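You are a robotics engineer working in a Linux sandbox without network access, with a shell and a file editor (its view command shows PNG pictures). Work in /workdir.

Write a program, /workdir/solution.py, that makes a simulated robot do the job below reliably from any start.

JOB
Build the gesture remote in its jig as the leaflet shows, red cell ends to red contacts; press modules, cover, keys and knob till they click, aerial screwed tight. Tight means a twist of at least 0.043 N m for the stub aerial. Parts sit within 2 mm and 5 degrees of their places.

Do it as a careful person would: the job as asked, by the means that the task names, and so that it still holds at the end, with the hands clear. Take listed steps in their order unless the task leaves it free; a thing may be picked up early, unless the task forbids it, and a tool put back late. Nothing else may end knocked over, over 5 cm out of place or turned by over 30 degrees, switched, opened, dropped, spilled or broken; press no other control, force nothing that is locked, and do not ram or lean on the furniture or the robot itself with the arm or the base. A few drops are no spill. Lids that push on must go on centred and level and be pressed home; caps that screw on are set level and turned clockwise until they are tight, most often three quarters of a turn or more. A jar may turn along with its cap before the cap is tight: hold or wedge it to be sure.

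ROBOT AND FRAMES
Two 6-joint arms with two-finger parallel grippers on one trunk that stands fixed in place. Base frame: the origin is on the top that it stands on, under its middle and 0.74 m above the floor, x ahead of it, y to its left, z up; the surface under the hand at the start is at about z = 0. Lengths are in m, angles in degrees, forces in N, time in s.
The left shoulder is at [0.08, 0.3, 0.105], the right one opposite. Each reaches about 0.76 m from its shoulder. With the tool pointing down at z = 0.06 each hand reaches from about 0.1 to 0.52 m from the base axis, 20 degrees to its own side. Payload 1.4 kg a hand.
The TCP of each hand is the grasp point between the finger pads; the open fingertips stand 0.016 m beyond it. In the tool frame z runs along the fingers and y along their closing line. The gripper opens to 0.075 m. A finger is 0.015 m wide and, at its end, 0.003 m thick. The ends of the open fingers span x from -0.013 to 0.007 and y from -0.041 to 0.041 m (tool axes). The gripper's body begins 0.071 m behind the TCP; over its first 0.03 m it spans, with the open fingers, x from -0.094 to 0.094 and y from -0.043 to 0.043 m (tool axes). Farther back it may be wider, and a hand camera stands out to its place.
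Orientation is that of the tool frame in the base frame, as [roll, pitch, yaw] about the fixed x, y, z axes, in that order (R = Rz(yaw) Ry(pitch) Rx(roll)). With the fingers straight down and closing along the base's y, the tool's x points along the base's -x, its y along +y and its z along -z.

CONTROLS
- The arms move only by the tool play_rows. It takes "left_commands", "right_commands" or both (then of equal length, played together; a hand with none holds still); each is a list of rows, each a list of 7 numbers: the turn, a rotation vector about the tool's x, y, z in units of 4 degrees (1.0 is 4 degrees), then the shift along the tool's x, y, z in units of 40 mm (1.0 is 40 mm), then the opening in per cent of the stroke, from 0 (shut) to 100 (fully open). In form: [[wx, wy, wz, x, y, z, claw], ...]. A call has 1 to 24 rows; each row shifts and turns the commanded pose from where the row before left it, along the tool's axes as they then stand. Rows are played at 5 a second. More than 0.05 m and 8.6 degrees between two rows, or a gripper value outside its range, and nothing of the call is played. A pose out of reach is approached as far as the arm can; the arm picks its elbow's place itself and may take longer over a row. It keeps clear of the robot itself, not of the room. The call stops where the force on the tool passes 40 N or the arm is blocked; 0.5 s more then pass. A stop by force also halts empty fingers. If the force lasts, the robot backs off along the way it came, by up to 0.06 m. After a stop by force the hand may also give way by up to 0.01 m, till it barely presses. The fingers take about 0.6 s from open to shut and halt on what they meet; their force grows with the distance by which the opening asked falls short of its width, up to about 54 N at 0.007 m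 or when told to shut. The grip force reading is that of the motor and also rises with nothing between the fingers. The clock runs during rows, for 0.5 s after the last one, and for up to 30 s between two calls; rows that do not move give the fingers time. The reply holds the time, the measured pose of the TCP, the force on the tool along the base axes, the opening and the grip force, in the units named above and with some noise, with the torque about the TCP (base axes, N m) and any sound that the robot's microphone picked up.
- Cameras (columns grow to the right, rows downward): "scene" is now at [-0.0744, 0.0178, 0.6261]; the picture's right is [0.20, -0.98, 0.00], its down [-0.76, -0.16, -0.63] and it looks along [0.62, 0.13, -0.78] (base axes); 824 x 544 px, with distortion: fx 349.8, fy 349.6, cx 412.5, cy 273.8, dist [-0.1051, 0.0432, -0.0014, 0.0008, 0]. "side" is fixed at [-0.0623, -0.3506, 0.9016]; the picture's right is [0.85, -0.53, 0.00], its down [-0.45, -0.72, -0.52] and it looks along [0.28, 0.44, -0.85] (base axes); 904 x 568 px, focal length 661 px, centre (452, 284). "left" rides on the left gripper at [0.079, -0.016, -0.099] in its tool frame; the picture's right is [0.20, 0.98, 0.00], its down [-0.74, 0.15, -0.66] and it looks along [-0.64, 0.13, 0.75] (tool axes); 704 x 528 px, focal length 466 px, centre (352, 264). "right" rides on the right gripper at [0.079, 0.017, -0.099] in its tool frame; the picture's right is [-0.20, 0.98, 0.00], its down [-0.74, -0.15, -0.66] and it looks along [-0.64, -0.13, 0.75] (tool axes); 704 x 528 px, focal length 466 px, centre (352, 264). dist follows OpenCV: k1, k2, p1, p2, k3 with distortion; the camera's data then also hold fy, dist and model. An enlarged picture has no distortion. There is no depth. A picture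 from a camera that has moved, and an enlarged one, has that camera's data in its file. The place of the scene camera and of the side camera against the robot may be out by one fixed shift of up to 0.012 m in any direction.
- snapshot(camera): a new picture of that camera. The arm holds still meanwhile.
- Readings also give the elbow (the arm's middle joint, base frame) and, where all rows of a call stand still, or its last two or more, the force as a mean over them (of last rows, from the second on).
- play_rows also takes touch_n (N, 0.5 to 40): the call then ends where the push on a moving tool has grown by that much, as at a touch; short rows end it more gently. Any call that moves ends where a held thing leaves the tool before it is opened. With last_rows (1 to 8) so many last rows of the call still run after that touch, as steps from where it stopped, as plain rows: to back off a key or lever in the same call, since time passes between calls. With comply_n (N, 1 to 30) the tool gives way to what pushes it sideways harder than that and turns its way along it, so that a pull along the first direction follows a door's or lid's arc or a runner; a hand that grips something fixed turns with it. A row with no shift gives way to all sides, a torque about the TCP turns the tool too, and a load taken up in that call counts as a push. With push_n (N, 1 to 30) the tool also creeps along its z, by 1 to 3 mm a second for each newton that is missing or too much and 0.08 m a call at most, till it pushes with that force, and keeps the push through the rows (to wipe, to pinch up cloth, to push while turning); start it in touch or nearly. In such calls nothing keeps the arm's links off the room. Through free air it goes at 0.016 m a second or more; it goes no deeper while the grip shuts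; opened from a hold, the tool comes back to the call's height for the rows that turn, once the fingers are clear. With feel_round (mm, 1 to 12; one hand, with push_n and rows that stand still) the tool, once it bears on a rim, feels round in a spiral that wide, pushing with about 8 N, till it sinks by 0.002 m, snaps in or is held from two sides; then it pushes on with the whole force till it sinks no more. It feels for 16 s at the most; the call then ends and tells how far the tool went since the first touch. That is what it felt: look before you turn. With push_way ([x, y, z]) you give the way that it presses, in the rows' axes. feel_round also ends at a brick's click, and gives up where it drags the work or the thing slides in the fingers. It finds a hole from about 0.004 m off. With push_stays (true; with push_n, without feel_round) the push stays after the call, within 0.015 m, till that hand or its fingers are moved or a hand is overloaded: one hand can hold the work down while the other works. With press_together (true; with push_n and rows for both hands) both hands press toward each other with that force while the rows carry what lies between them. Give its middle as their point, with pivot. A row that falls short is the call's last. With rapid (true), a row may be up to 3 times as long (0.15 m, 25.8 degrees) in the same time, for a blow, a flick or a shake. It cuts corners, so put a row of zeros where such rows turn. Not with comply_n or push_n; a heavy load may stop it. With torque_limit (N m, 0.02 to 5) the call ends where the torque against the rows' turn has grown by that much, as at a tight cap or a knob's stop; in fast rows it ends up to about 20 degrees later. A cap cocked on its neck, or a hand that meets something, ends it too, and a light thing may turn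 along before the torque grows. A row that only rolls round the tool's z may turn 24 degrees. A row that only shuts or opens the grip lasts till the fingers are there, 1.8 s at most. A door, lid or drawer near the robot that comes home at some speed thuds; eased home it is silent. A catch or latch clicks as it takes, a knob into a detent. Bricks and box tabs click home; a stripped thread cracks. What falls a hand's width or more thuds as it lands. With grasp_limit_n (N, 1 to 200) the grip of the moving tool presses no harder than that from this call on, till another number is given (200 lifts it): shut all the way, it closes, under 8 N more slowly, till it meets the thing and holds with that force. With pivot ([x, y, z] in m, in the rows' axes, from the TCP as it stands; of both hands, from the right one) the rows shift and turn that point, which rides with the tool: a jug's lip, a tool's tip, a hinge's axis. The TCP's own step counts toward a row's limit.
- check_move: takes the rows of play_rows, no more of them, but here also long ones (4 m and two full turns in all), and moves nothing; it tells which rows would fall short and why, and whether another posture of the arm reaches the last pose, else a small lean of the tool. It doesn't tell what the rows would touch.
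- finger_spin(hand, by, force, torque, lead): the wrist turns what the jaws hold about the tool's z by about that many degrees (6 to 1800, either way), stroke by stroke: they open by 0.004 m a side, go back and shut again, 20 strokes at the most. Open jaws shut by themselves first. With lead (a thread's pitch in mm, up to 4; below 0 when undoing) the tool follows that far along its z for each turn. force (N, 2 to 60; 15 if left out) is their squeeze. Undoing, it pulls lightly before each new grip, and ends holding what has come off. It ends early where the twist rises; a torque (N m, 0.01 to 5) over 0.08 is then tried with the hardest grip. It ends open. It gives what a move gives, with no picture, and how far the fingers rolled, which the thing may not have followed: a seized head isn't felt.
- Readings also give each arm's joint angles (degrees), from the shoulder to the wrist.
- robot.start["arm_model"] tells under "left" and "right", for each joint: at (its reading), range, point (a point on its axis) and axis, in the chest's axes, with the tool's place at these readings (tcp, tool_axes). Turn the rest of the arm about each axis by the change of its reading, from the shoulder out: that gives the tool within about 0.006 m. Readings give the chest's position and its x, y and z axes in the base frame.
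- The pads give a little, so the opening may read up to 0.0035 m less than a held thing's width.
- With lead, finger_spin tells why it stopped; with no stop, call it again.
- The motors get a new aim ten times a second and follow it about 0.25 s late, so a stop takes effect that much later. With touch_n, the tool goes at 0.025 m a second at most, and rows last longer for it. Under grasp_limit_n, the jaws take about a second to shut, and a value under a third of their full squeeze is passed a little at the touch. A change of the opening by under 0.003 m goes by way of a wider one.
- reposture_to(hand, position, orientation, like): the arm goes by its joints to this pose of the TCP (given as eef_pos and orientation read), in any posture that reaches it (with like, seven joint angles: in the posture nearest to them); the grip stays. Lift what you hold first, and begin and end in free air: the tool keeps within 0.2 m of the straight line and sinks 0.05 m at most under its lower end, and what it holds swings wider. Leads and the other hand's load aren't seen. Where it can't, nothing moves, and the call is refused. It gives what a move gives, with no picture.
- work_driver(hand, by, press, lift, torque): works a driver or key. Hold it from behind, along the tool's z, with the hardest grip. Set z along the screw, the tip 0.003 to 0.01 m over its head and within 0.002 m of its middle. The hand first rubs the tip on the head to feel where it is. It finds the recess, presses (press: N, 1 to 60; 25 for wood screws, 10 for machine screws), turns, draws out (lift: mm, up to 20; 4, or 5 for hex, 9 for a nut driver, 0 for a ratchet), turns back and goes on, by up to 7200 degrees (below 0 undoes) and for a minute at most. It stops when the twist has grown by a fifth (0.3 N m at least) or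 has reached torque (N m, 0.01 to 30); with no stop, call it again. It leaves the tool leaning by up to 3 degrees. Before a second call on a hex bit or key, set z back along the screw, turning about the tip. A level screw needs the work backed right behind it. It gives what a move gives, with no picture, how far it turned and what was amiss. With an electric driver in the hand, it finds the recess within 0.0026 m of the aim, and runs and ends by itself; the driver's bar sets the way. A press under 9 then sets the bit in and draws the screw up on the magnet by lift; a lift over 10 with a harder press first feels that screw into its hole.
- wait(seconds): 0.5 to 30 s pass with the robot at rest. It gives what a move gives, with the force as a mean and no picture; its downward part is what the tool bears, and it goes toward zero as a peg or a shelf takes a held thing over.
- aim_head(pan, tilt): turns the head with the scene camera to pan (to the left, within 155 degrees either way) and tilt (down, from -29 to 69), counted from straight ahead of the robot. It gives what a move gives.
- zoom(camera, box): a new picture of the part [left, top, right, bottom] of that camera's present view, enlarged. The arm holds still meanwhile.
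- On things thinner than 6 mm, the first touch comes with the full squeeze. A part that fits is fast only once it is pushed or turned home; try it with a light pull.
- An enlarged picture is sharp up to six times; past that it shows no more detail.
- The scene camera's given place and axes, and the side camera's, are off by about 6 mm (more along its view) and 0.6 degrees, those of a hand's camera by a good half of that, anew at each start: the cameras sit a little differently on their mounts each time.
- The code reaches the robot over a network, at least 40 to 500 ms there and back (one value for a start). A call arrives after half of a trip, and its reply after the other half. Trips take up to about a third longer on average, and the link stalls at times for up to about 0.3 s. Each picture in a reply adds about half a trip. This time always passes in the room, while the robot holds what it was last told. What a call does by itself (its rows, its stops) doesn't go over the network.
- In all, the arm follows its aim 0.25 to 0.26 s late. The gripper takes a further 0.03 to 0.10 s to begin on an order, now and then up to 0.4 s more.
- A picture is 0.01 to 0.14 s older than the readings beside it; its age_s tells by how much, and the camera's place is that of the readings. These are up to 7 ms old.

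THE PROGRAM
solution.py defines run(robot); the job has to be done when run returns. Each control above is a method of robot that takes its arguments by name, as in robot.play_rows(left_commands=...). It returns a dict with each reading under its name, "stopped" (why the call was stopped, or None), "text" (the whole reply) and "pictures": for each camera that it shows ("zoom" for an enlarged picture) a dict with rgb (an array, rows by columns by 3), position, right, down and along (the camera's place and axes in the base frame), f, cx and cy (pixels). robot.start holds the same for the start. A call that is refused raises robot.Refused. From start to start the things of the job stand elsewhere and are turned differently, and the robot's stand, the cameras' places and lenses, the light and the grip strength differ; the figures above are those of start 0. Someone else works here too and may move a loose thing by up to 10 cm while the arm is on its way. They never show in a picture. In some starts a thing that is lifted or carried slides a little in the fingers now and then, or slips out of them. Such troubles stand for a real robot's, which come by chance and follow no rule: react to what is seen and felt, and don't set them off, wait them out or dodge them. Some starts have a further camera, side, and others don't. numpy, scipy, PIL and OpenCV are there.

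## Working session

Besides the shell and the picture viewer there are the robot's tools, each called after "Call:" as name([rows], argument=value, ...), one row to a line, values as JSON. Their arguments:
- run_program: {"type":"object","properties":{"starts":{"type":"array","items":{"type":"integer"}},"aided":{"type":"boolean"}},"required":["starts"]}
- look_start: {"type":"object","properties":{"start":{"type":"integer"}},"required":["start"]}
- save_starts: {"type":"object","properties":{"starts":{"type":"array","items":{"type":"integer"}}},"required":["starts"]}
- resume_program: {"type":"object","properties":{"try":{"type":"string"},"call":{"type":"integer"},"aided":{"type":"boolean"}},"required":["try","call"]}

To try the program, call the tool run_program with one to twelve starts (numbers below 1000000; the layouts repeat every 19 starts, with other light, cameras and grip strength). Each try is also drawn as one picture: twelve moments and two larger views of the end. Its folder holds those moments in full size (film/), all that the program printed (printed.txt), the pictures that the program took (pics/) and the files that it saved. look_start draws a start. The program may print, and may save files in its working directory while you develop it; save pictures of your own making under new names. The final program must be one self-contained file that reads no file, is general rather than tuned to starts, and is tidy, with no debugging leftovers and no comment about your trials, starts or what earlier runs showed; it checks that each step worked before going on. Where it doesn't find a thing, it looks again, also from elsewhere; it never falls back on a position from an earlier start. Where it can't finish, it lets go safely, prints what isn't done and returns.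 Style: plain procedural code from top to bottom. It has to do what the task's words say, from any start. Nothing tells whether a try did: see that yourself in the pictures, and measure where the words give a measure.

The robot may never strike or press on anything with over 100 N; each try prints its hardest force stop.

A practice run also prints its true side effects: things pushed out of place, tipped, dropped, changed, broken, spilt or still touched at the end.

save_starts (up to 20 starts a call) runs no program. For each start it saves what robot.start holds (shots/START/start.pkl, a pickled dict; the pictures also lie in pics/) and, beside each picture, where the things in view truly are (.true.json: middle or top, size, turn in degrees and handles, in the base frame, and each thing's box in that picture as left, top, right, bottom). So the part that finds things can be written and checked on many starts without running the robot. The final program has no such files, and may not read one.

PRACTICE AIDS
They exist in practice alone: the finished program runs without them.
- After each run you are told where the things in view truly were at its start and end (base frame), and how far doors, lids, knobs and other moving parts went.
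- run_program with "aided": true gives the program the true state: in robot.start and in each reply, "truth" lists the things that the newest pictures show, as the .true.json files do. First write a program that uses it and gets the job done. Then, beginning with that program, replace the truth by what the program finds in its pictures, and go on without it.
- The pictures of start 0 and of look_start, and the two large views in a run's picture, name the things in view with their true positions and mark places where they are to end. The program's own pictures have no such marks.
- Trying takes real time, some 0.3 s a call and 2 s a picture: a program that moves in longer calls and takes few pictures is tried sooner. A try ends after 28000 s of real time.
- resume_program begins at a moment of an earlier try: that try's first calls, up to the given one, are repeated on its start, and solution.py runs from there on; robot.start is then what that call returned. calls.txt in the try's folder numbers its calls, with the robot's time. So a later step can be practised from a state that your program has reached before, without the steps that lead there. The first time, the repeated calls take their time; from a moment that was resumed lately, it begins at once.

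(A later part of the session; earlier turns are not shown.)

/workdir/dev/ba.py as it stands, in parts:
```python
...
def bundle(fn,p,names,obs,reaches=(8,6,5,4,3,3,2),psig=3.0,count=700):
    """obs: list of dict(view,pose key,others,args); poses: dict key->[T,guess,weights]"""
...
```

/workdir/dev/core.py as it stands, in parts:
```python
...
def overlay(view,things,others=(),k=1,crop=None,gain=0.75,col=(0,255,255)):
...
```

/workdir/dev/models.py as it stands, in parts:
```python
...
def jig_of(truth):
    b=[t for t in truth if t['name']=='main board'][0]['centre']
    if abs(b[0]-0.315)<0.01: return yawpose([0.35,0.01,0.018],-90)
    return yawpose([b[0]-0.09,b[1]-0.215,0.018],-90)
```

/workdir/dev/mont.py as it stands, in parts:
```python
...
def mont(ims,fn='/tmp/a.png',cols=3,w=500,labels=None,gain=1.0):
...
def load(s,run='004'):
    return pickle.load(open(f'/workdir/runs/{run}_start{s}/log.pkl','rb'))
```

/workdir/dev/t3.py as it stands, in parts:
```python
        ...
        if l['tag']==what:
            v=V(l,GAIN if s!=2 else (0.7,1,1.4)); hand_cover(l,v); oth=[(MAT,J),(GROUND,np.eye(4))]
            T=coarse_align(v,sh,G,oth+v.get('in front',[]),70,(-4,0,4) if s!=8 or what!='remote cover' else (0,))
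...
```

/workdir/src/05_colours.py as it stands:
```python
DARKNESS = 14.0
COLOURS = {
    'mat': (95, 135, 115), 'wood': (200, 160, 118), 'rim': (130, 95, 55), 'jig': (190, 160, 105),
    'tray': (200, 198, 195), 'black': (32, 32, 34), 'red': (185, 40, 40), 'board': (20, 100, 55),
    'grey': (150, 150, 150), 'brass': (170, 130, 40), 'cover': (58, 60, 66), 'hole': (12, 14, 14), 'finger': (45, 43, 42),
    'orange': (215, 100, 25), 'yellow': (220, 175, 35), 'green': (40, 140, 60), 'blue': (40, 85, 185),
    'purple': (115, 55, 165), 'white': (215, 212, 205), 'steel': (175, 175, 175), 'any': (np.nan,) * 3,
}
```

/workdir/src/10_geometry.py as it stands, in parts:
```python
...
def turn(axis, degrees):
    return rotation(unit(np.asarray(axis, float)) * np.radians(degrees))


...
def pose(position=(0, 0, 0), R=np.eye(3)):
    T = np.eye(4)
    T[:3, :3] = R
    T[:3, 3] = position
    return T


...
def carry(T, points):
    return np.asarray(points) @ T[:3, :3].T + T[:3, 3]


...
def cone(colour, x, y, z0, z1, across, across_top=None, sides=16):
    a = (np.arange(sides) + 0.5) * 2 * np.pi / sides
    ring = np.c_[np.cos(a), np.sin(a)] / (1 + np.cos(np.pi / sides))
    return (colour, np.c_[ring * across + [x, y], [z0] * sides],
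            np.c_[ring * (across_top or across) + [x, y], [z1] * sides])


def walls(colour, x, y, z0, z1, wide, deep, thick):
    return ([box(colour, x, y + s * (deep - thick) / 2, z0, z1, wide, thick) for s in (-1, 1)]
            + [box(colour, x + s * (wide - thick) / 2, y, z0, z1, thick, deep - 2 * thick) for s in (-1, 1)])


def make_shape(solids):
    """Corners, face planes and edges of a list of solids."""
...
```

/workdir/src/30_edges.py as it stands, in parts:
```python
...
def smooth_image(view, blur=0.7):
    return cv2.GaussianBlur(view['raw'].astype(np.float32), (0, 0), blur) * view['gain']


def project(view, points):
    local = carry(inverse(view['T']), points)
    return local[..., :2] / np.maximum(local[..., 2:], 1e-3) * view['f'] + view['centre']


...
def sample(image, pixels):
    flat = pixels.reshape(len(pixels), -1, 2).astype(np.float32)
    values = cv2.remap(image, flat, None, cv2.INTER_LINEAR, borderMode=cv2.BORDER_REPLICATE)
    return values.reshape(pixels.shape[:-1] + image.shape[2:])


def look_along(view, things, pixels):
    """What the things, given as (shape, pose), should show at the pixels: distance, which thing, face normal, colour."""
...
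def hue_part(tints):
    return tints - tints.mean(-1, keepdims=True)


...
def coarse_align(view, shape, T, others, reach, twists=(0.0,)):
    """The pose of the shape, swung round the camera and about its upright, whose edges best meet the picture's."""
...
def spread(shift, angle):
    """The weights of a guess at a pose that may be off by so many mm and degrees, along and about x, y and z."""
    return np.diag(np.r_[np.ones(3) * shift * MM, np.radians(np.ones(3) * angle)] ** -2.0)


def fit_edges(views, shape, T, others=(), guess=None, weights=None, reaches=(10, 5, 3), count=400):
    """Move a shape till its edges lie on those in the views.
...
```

```bash
cd /workdir/dev; cat >> ba.py <<'EOF'
MATHUE={(2,'scene'):(.01,-.38),(2,'side'):(-.25,-.27),(2,'left'):(-.23,-.25),(2,'right'):(-.22,-.3),(3,'scene'):(-.27,-.25),(3,'side'):(-.29,-.24),(3,'left'):(-.22,-.26),(3,'right'):(-.24,-.3),
(7,'scene'):(-.21,-.2),(7,'side'):(-.24,-.2),(7,'left'):(-.23,-.19),(7,'right'):(-.22,-.22),(8,'scene'):(-.23,-.24),(8,'side'):(-.25,-.25),(8,'left'):(-.24,-.22),(8,'right'):(-.19,-.25)}
def gain_of(s,c): r,b=MATHUE[s,c]; return (np.exp(-.28-r),1,np.exp(-.13-b))
def colour_stats(obs,poses,shape_of,acc):
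    for o in obs:
        v=o['view']; sh=shape_of(o); T=poses[o['key']][0]; px=project(v,carry(T,sh['corners'])); lo=np.maximum(px.min(0)-15,0); hi=np.minimum(px.max(0)+15,v['size']-1)
        g=np.stack(np.meshgrid(np.linspace(lo[0],hi[0],50),np.linspace(lo[1],hi[1],50)),-1).reshape(-1,2)
        th=[(sh,T)]+o['others']+v.get('in front',[])
        d,w,n,c=look_along(v,th,g); c=c/(0.76+0.24*n[:,2:]); im=sample(smooth_image(v),g[:,None])[:,0]
        for name,col in COLOURS.items():
            for side,mm in (('top',n[:,2]>.7),('side',n[:,2]<.4)):
                m=(np.abs(c-col).max(1)<.01)&mm
                if m.sum()>12: acc.setdefault((name,side),[]).append(np.median(im[m],0))
def print_stats(acc):
    for k,a in sorted(acc.items()):
        a=np.array(a); h=hue_part(np.log(a+DARKNESS)); print(k,len(a),np.median(a,0).round(),'hue sd',h.std(0),'lum sd %.2f'%np.log(a+DARKNESS).mean(1).std())
EOF
sed -i 's/v=V(l,GAIN if s!=2 else (0.7,1,1.4))/v=V(l,gain_of(s,l["cam"]))/; s/^I=\[o for.*/acc={};colour_stats(obs,poses,lambda o:sh,acc);print_stats(acc)/; /^mont(/d' t3.py
sed -i "s/'mat': (95, 135, 115)/'mat': (98, 130, 114)/" ../src/05_colours.py
python3 t3.py tray; python3 t3.py "main board"; python3 t3.py "remote cover"
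cat > t5.py <<'EOF'
from ba import *
def module(p,col,W,D,top):
    g=type('G',(),p)
    return walls('black',0,0,0,g.z0,g.sw,g.sd,g.st)+[box(col,0,0,g.z0,g.z1,W,D),box(col,0,0,g.z1,g.z2,g.bw,g.bd),box(top,g.tx,g.ty,g.z2,g.z3,g.tw,g.td)]
def buzzer(p):
    g=type('G',(),p); return walls('black',0,0,0,g.z0,g.sw,g.sw,g.st)+[cone('black',0,0,g.z0,g.z2,16,sides=24),cone('grey',0,0,g.z2,g.z2+.05,g.tw)]
def cap(p,col,d):
    g=type('G',(),p); return [cone(col,0,0,0,g.z1,d,sides=24),cone(col,0,0,g.z1,g.z2,d,g.tw,sides=24),cone('any',0,0,-.05,0,g.sw)]
def cell(p):
    g=type('G',(),p); return [cone('black',0,0,0,g.z1,14,sides=24),cone('red',0,0,g.z1,g.z2,14,sides=24),cone('any',0,0,g.z2,g.z3,g.tw)]
M={'radio module':(lambda p:module(p,'red',26,18,'steel'),dict(z0=7,z1=8.2,z2=12.3,z3=13,sw=22,sd=10,st=2,bw=24,bd=16,tx=0,ty=0,tw=17,td=10)),
 'tilt module':(lambda p:module(p,'purple',22,18,'black'),dict(z0=7,z1=8.2,z2=11,z3=12,sw=18,sd=10,st=2,bw=20,bd=16,tx=0,ty=0,tw=6,td=6)),
 'screen module':(lambda p:module(p,'blue',50,28,'black'),dict(z0=7,z1=8.2,z2=13.5,z3=14,sw=36,sd=10,st=2,bw=47,bd=25,tx=0,ty=0,tw=42,td=20)),
 'buzzer':(buzzer,dict(z0=7,z2=14,sw=12.5,st=2,tw=3)),
 'speed knob':(lambda p:cap(p,'orange',24),dict(z1=15,z2=16.4,tw=21,sw=8)),
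 'red key cap':(lambda p:cap(p,'red',16),dict(z1=11,z2=12,tw=14,sw=7)),
 'yellow key cap':(lambda p:cap(p,'yellow',16),dict(z1=11,z2=12,tw=14,sw=7)),
 'green key cap':(lambda p:cap(p,'green',16),dict(z1=11,z2=12,tw=14,sw=7)),
 'red-tipped cell':(cell,dict(z1=36,z2=49,z3=50,tw=5))}
ims=[];acc={}
for what,(fn,p) in M.items():
    obs=[];poses={}; sh=make_shape(fn(p))
    for s in (2,3,7,8):
        D=load(s);L=D['log']; J=jig_of(D['start']['truth'])
        for i,l in enumerate(L):
            if l['tag'] in(what+' z',what) and l['pic']['f']>1000:
                v=V(l,gain_of(s,l['cam']))
                ts=[t for t in (l['truth'] or D['start']['truth']) if t['name']==what]
                if not ts: continue
                t=min(ts,key=lambda t:np.linalg.norm(project(v,t['centre'])-v['size']/2))
                oth=[(make_shape([box('mat' if t['centre'][2]>.02 else 'wood',0,0,-30,-8,3000,3000)]),np.eye(4))]; best=(0,)
                tl=t['tilt']; R0=turn(UP,t['yaw'])
                Rs=[R0@turn([0,1,0],90*k) for k in(1,-1)] if 'cell' in what else [R0] if tl==0 else [R0@turn([1,0,0],180)] if tl==180 else [R0@turn([1,0,0],k*tl) for k in(1,-1)] if 'module' in what else [turn(UP,a)@turn([1,0,0],90) for a in range(0,360,15)]
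                for R in Rs:
                    G=pose(t['centre'],R)@pose([0,0,-(sh['high'][2])/2])
                    T=coarse_align(v,sh,G,oth,130 if l['cam'] in('left','right') else 70)
                    T,sc,_=fit_edges([v],sh,T,oth,weights=spread(8,4),reaches=(14,8,5,4))
                    if sc>best[0]: best=(sc,T)
                if best[0]<0.3: continue
                T=best[1]; poses[s,i]=[T,T,spread(10,2)]; obs.append(dict(view=v,key=(s,i),others=oth,k=1.5))
    print(what,len(obs),end=' ')
    p=bundle(fn,p,list(p),(obs,poses),reaches=(8,7,6,5,4,3,3,3,2),psig=1); sh=make_shape(fn(p)); colour_stats(obs,poses,lambda o:sh,acc)
    H=[o for o in obs if o['view']['f']<1500]
    ims+=[overlay(o['view'],[(sh,poses[o['key']][0])],crop=1.15) for o in (H[:3]+H[-3:])[:6 if 'module' in what or what=='buzzer' else 1]]
print_stats(acc)
mont(ims,cols=6,w=260)
EOF
python3 t5.py
```

```text
skip 7 64 0.15; share 0.62 th=17.47 tt=3.60 fl=3.38 jw=184.70 jd=120.82 jh=8.83 jt=7.17 ph=18.89 pd=7.06 px=67.77 py=35.88 pmx=39.86 pmy=41.86 qd=10.09 qy=-19.98 pind=4.23 pinh=25.04 cx=27.06 cy=27.90 ch=14.66 ct=2.92 cw=15.88 kx=19.93 ky=8.85 kh=10.45 kw=5.98 kt=3.30 plx=10.92
('black', 'side') 52 [47. 43. 38.] hue sd [0.03 0.01 0.04] lum sd 0.37
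('black', 'top') 22 [56. 54. 53.] hue sd [0.03 0.01 0.03] lum sd 0.18
('finger', 'side') 76 [49. 49. 43.] hue sd [0.02 0.01 0.03] lum sd 0.18
('jig', 'side') 34 [92. 85. 57.] hue sd [0.04 0.01 0.04] lum sd 0.22
('jig', 'top') 84 [174. 149. 110.] hue sd [0.03 0.01 0.03] lum sd 0.21
('mat', 'top') 84 [ 92. 121. 105.] hue sd [0.01 0.01 0.01] lum sd 0.15
('red', 'side') 58 [96. 56. 51.] hue sd [0.1  0.04 0.07] lum sd 0.38
('red', 'top') 45 [179.  65.  61.] hue sd [0.12 0.05 0.07] lum sd 0.33
('tray', 'side') 84 [98. 94. 84.] hue sd [0.02 0.01 0.02] lum sd 0.21
('tray', 'top') 84 [177. 176. 175.] hue sd [0.03 0.01 0.03] lum sd 0.26
('wood', 'top') 24 [133. 147. 143.] hue sd [0.08 0.1  0.09] lum sd 0.21
skip 2 32 0.23; skip 3 13 0.22; skip 3 37 0.24; skip 7 12 0.23; skip 7 36 0.22; skip 8 9 0.2; skip 8 30 0.19; share 0.36 px=68.04 py=35.94(~0.3) qy=-20.04 k0=-8.10 kp=30.03 ky0=-3.87 ky1=-32.92 sw=11.91 sh=10.90 sd=8.09 s2=20.82 s3d=4.40 s3=27.16 nx=-60.20 ny=-19.92 nw=13.99 nh=9.56 nd=8.28 n2=20.80 n3d=5.80 n3=29.01(~0.3) ax=68.94 ay=34.30 ad=7.83 a2=20.66(~0.3) a3d=4.55 a3=28.59(~0.3) hy=28.27 hh=7.37 hd=3.62 h1x=-45.02(~0.3) h1w=11.64(~0.5) h2w=29.58(~0.3) h3x=42.88 h3w=15.50(~0.3) h3y=30.36 h1y=30.10 bzx=-33.33 bzy=-19.84 bzw=6.03 c1x=-48.28 c1y=4.35 c1w=14.51(~0.3) c1d=9.39(~0.3) c2x=-28.29 c2y=6.42 c2w=7.52(~0.3) c2d=5.27(~0.3) ch1=1.92(~0.3) hole=5.09
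('black', 'side') 13 [16. 26. 16.] hue sd [0.03 0.02 0.01] lum sd 0.17
('black', 'top') 13 [37. 39. 36.] hue sd [0.02 0.01 0.02] lum sd 0.21
('board', 'side') 5 [22. 46. 28.] hue sd [0.05 0.07 0.02] lum sd 0.29
('board', 'top') 13 [30. 73. 42.] hue sd [0.04 0.03 0.02] lum sd 0.19
('finger', 'side') 8 [45. 45. 38.] hue sd [0.02 0.01 0.02] lum sd 0.06
('grey', 'side') 13 [65. 67. 64.] hue sd [0.02 0.01 0.01] lum sd 0.13
('grey', 'top') 13 [100. 108. 108.] hue sd [0.01 0.01 0.01] lum sd 0.17
('mat', 'top') 13 [69. 91. 78.] hue sd [0.02 0.01 0.01] lum sd 0.19
('wood', 'top') 13 [75. 88. 70.] hue sd [0.09 0.02 0.07] lum sd 0.09
skip 2 15 0.25; skip 8 6 0.39; skip 8 13 0.07; skip 8 63 0.66; skip 8 64 0.73; skip 8 65 0.66; share 0.76 vh=25.92 vw=60.11 vd=36.06 vt=3.00 vy=27.95 vhole=10.08 vwx=46.02 vwy=21.81 k0=-8.00 kp=30.04 ky0=-4.05 ky1=-33.07 nx=-60.15 ny=-20.06 ax=69.15 ay=34.04
('cover', 'side') 14 [27. 29. 27.] hue sd [0.04 0.02 0.03] lum sd 0.21
('cover', 'top') 14 [54. 56. 61.] hue sd [0.01 0.   0.01] lum sd 0.16
('finger', 'side') 9 [42. 40. 34.] hue sd [0.03 0.01 0.03] lum sd 0.16
('mat', 'side') 1 [59. 79. 68.] hue sd [0. 0. 0.] lum sd 0.00
('mat', 'top') 14 [ 84. 112. 100.] hue sd [0.01 0.   0.01] lum sd 0.15
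('wood', 'top') 14 [120. 104.  79.] hue sd [0.09 0.03 0.06] lum sd 0.26
radio module 7 share 0.50 z0=7.29 z1=8.44 z2=13.10 z3=13.82 sw=23.46 sd=10.19(~0.3) st=1.54(~0.3) bw=24.02 bd=16.03 tx=-0.01 ty=0.03 tw=15.77 td=10.63
tilt module 8 share 0.61 z0=7.17 z1=11.59 z2=11.68 z3=13.47 sw=17.57 sd=11.62(~0.3) st=2.23(~0.6) bw=22.11 bd=17.35(~0.4) tx=0.12 ty=-0.01 tw=7.76 td=6.94
screen module 13 share 0.52 z0=7.24(~0.4) z1=8.26(~0.4) z2=13.68(~0.4) z3=14.17(~0.4) sw=36.18(~0.9) sd=10.35(~0.7) st=2.00(~1.0) bw=47.88 bd=24.15 tx=0.08 ty=0.01 tw=42.80 td=18.98
buzzer 7 share 0.66 z0=6.86 z2=14.36 sw=12.75 st=1.83(~0.4) tw=2.95
speed knob 8 share 0.62 z1=14.70 z2=16.21 tw=20.95 sw=7.73
red key cap 4 share 0.60 z1=10.99 z2=12.37 tw=13.66 sw=7.00(~1.0)
yellow key cap 4 share 0.58 z1=10.06(~0.4) z2=12.84(~0.3) tw=14.73(~0.4) sw=5.64
green key cap 2 share 0.49 z1=11.21 z2=11.59(~0.4) tw=13.93(~1.0) sw=6.95(~0.8)
red-tipped cell 2 share 0.41 z1=35.41(~0.4) z2=49.19(~0.5) z3=50.00(~1.0) tw=5.00(~1.0)
('black', 'side') 27 [23. 22. 17.] hue sd [0.14 0.05 0.14] lum sd 0.34
('black', 'top') 32 [31. 29. 29.] hue sd [0.06 0.01 0.06] lum sd 0.32
('blue', 'side') 12 [24. 40. 75.] hue sd [0.14 0.01 0.13] lum sd 0.22
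('blue', 'top') 13 [ 47.  84. 153.] hue sd [0.03 0.01 0.02] lum sd 0.19
('green', 'side') 2 [52. 84. 44.] hue sd [0.04 0.06 0.01] lum sd 0.04
('green', 'top') 2 [ 50. 131.  64.] hue sd [0.01 0.01 0.  ] lum sd 0.01
('grey', 'top') 6 [95. 91. 87.] hue sd [0.03 0.   0.04] lum sd 0.16
('mat', 'top') 33 [71. 91. 81.] hue sd [0.02 0.01 0.02] lum sd 0.24
('orange', 'side') 8 [74. 38. 15.] hue sd [0.07 0.02 0.09] lum sd 0.10
('orange', 'top') 8 [149.  70.  21.] hue sd [0.03 0.03 0.05] lum sd 0.13
('purple', 'side') 8 [47. 33. 62.] hue sd [0.02 0.03 0.03] lum sd 0.17
('purple', 'top') 8 [ 98.  59. 149.] hue sd [0.   0.01 0.01] lum sd 0.13
('red', 'side') 13 [92. 27. 20.] hue sd [0.1  0.05 0.07] lum sd 0.21
('red', 'top') 13 [152.  38.  33.] hue sd [0.05 0.01 0.05] lum sd 0.30
('steel', 'side') 4 [157. 110. 110.] hue sd [0.1  0.02 0.08] lum sd 0.27
('steel', 'top') 5 [104.  92.  81.] hue sd [0.05 0.01 0.05] lum sd 0.26
('wood', 'top') 22 [137. 110.  85.] hue sd [0.07 0.02 0.05] lum sd 0.25
('yellow', 'side') 4 [126.  90.  25.] hue sd [0.07 0.05 0.12] lum sd 0.20
('yellow', 'top') 4 [225. 190.  30.] hue sd [0.15 0.11 0.25] lum sd 0.31
```

View /tmp/a.png

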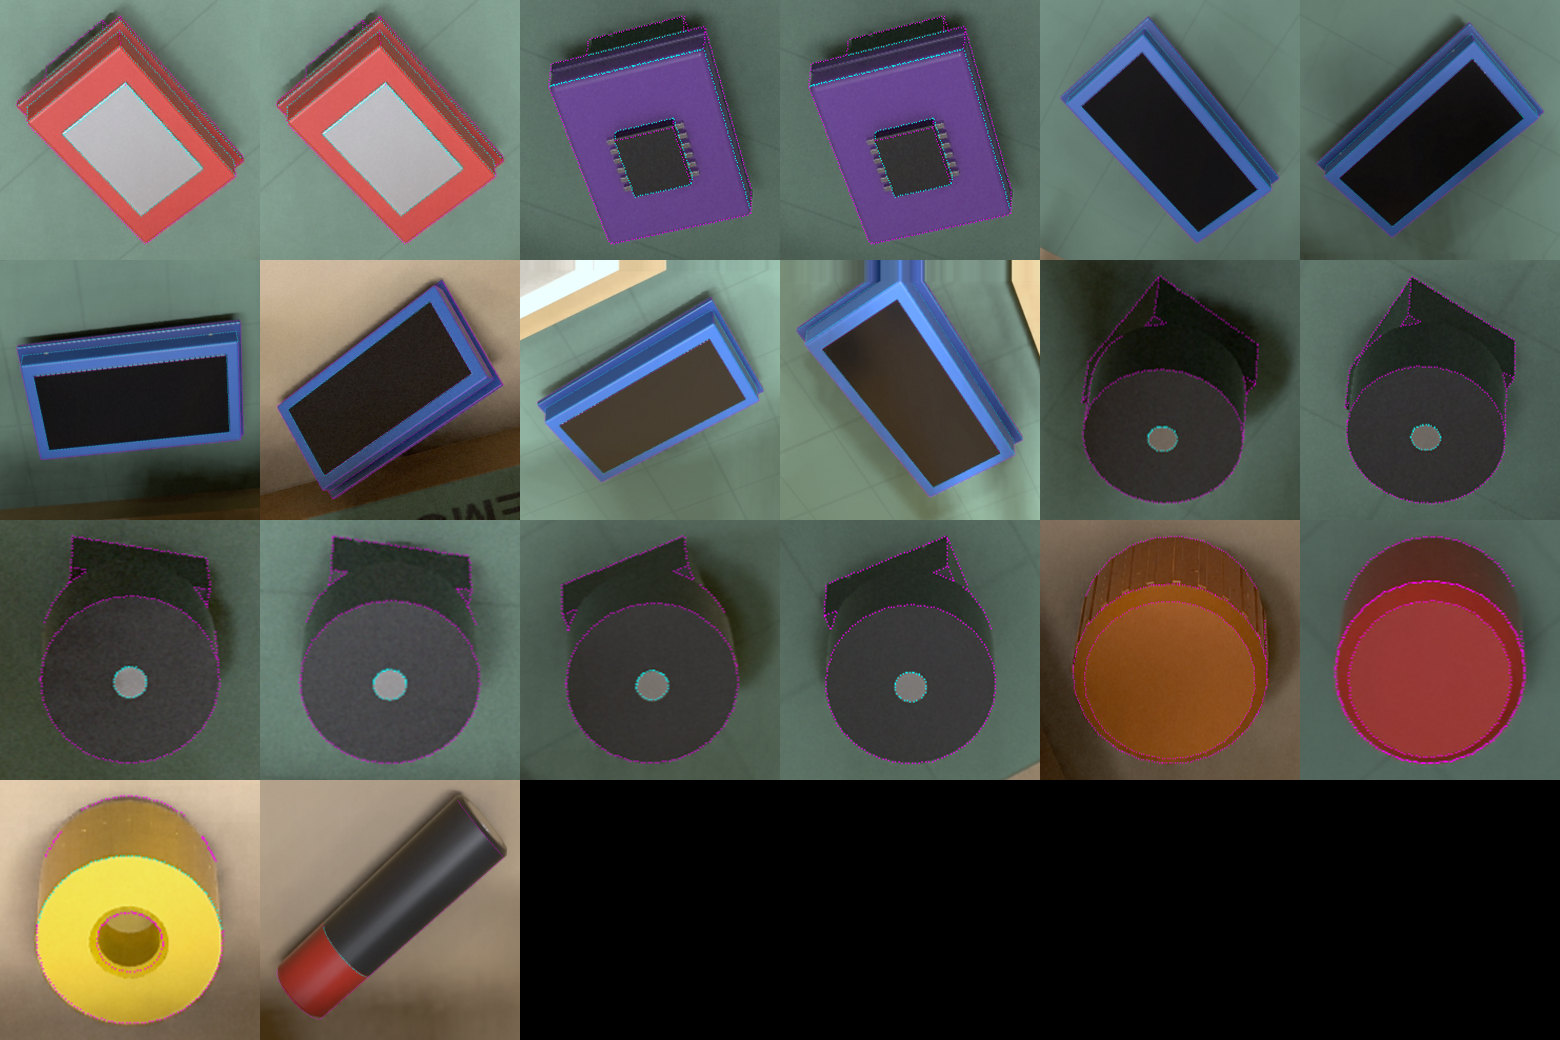

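```bash
cd /workdir; ls; ls src dev; wc -l src/* dev/*.py solution.py
```

```text
dev
pics
runs
shots
solution.py
src
start0
dev:
P.pkl
__pycache__
ba.py
core.py
fing.pkl
kin.py
models.py
mont.py
rect.py
t1.py
t2.py
t3.py
t4.py
t5.py

src:
05_colours.py
10_geometry.py
30_edges.py
    8 src/05_colours.py
  135 src/10_geometry.py
  217 src/30_edges.py
   65 dev/ba.py
   22 dev/core.py
   38 dev/kin.py
   40 dev/models.py
   16 dev/mont.py
   19 dev/rect.py
    9 dev/t1.py
   27 dev/t2.py
   24 dev/t3.py
   16 dev/t4.py
   46 dev/t5.py
   78 solution.py
  760 total
```

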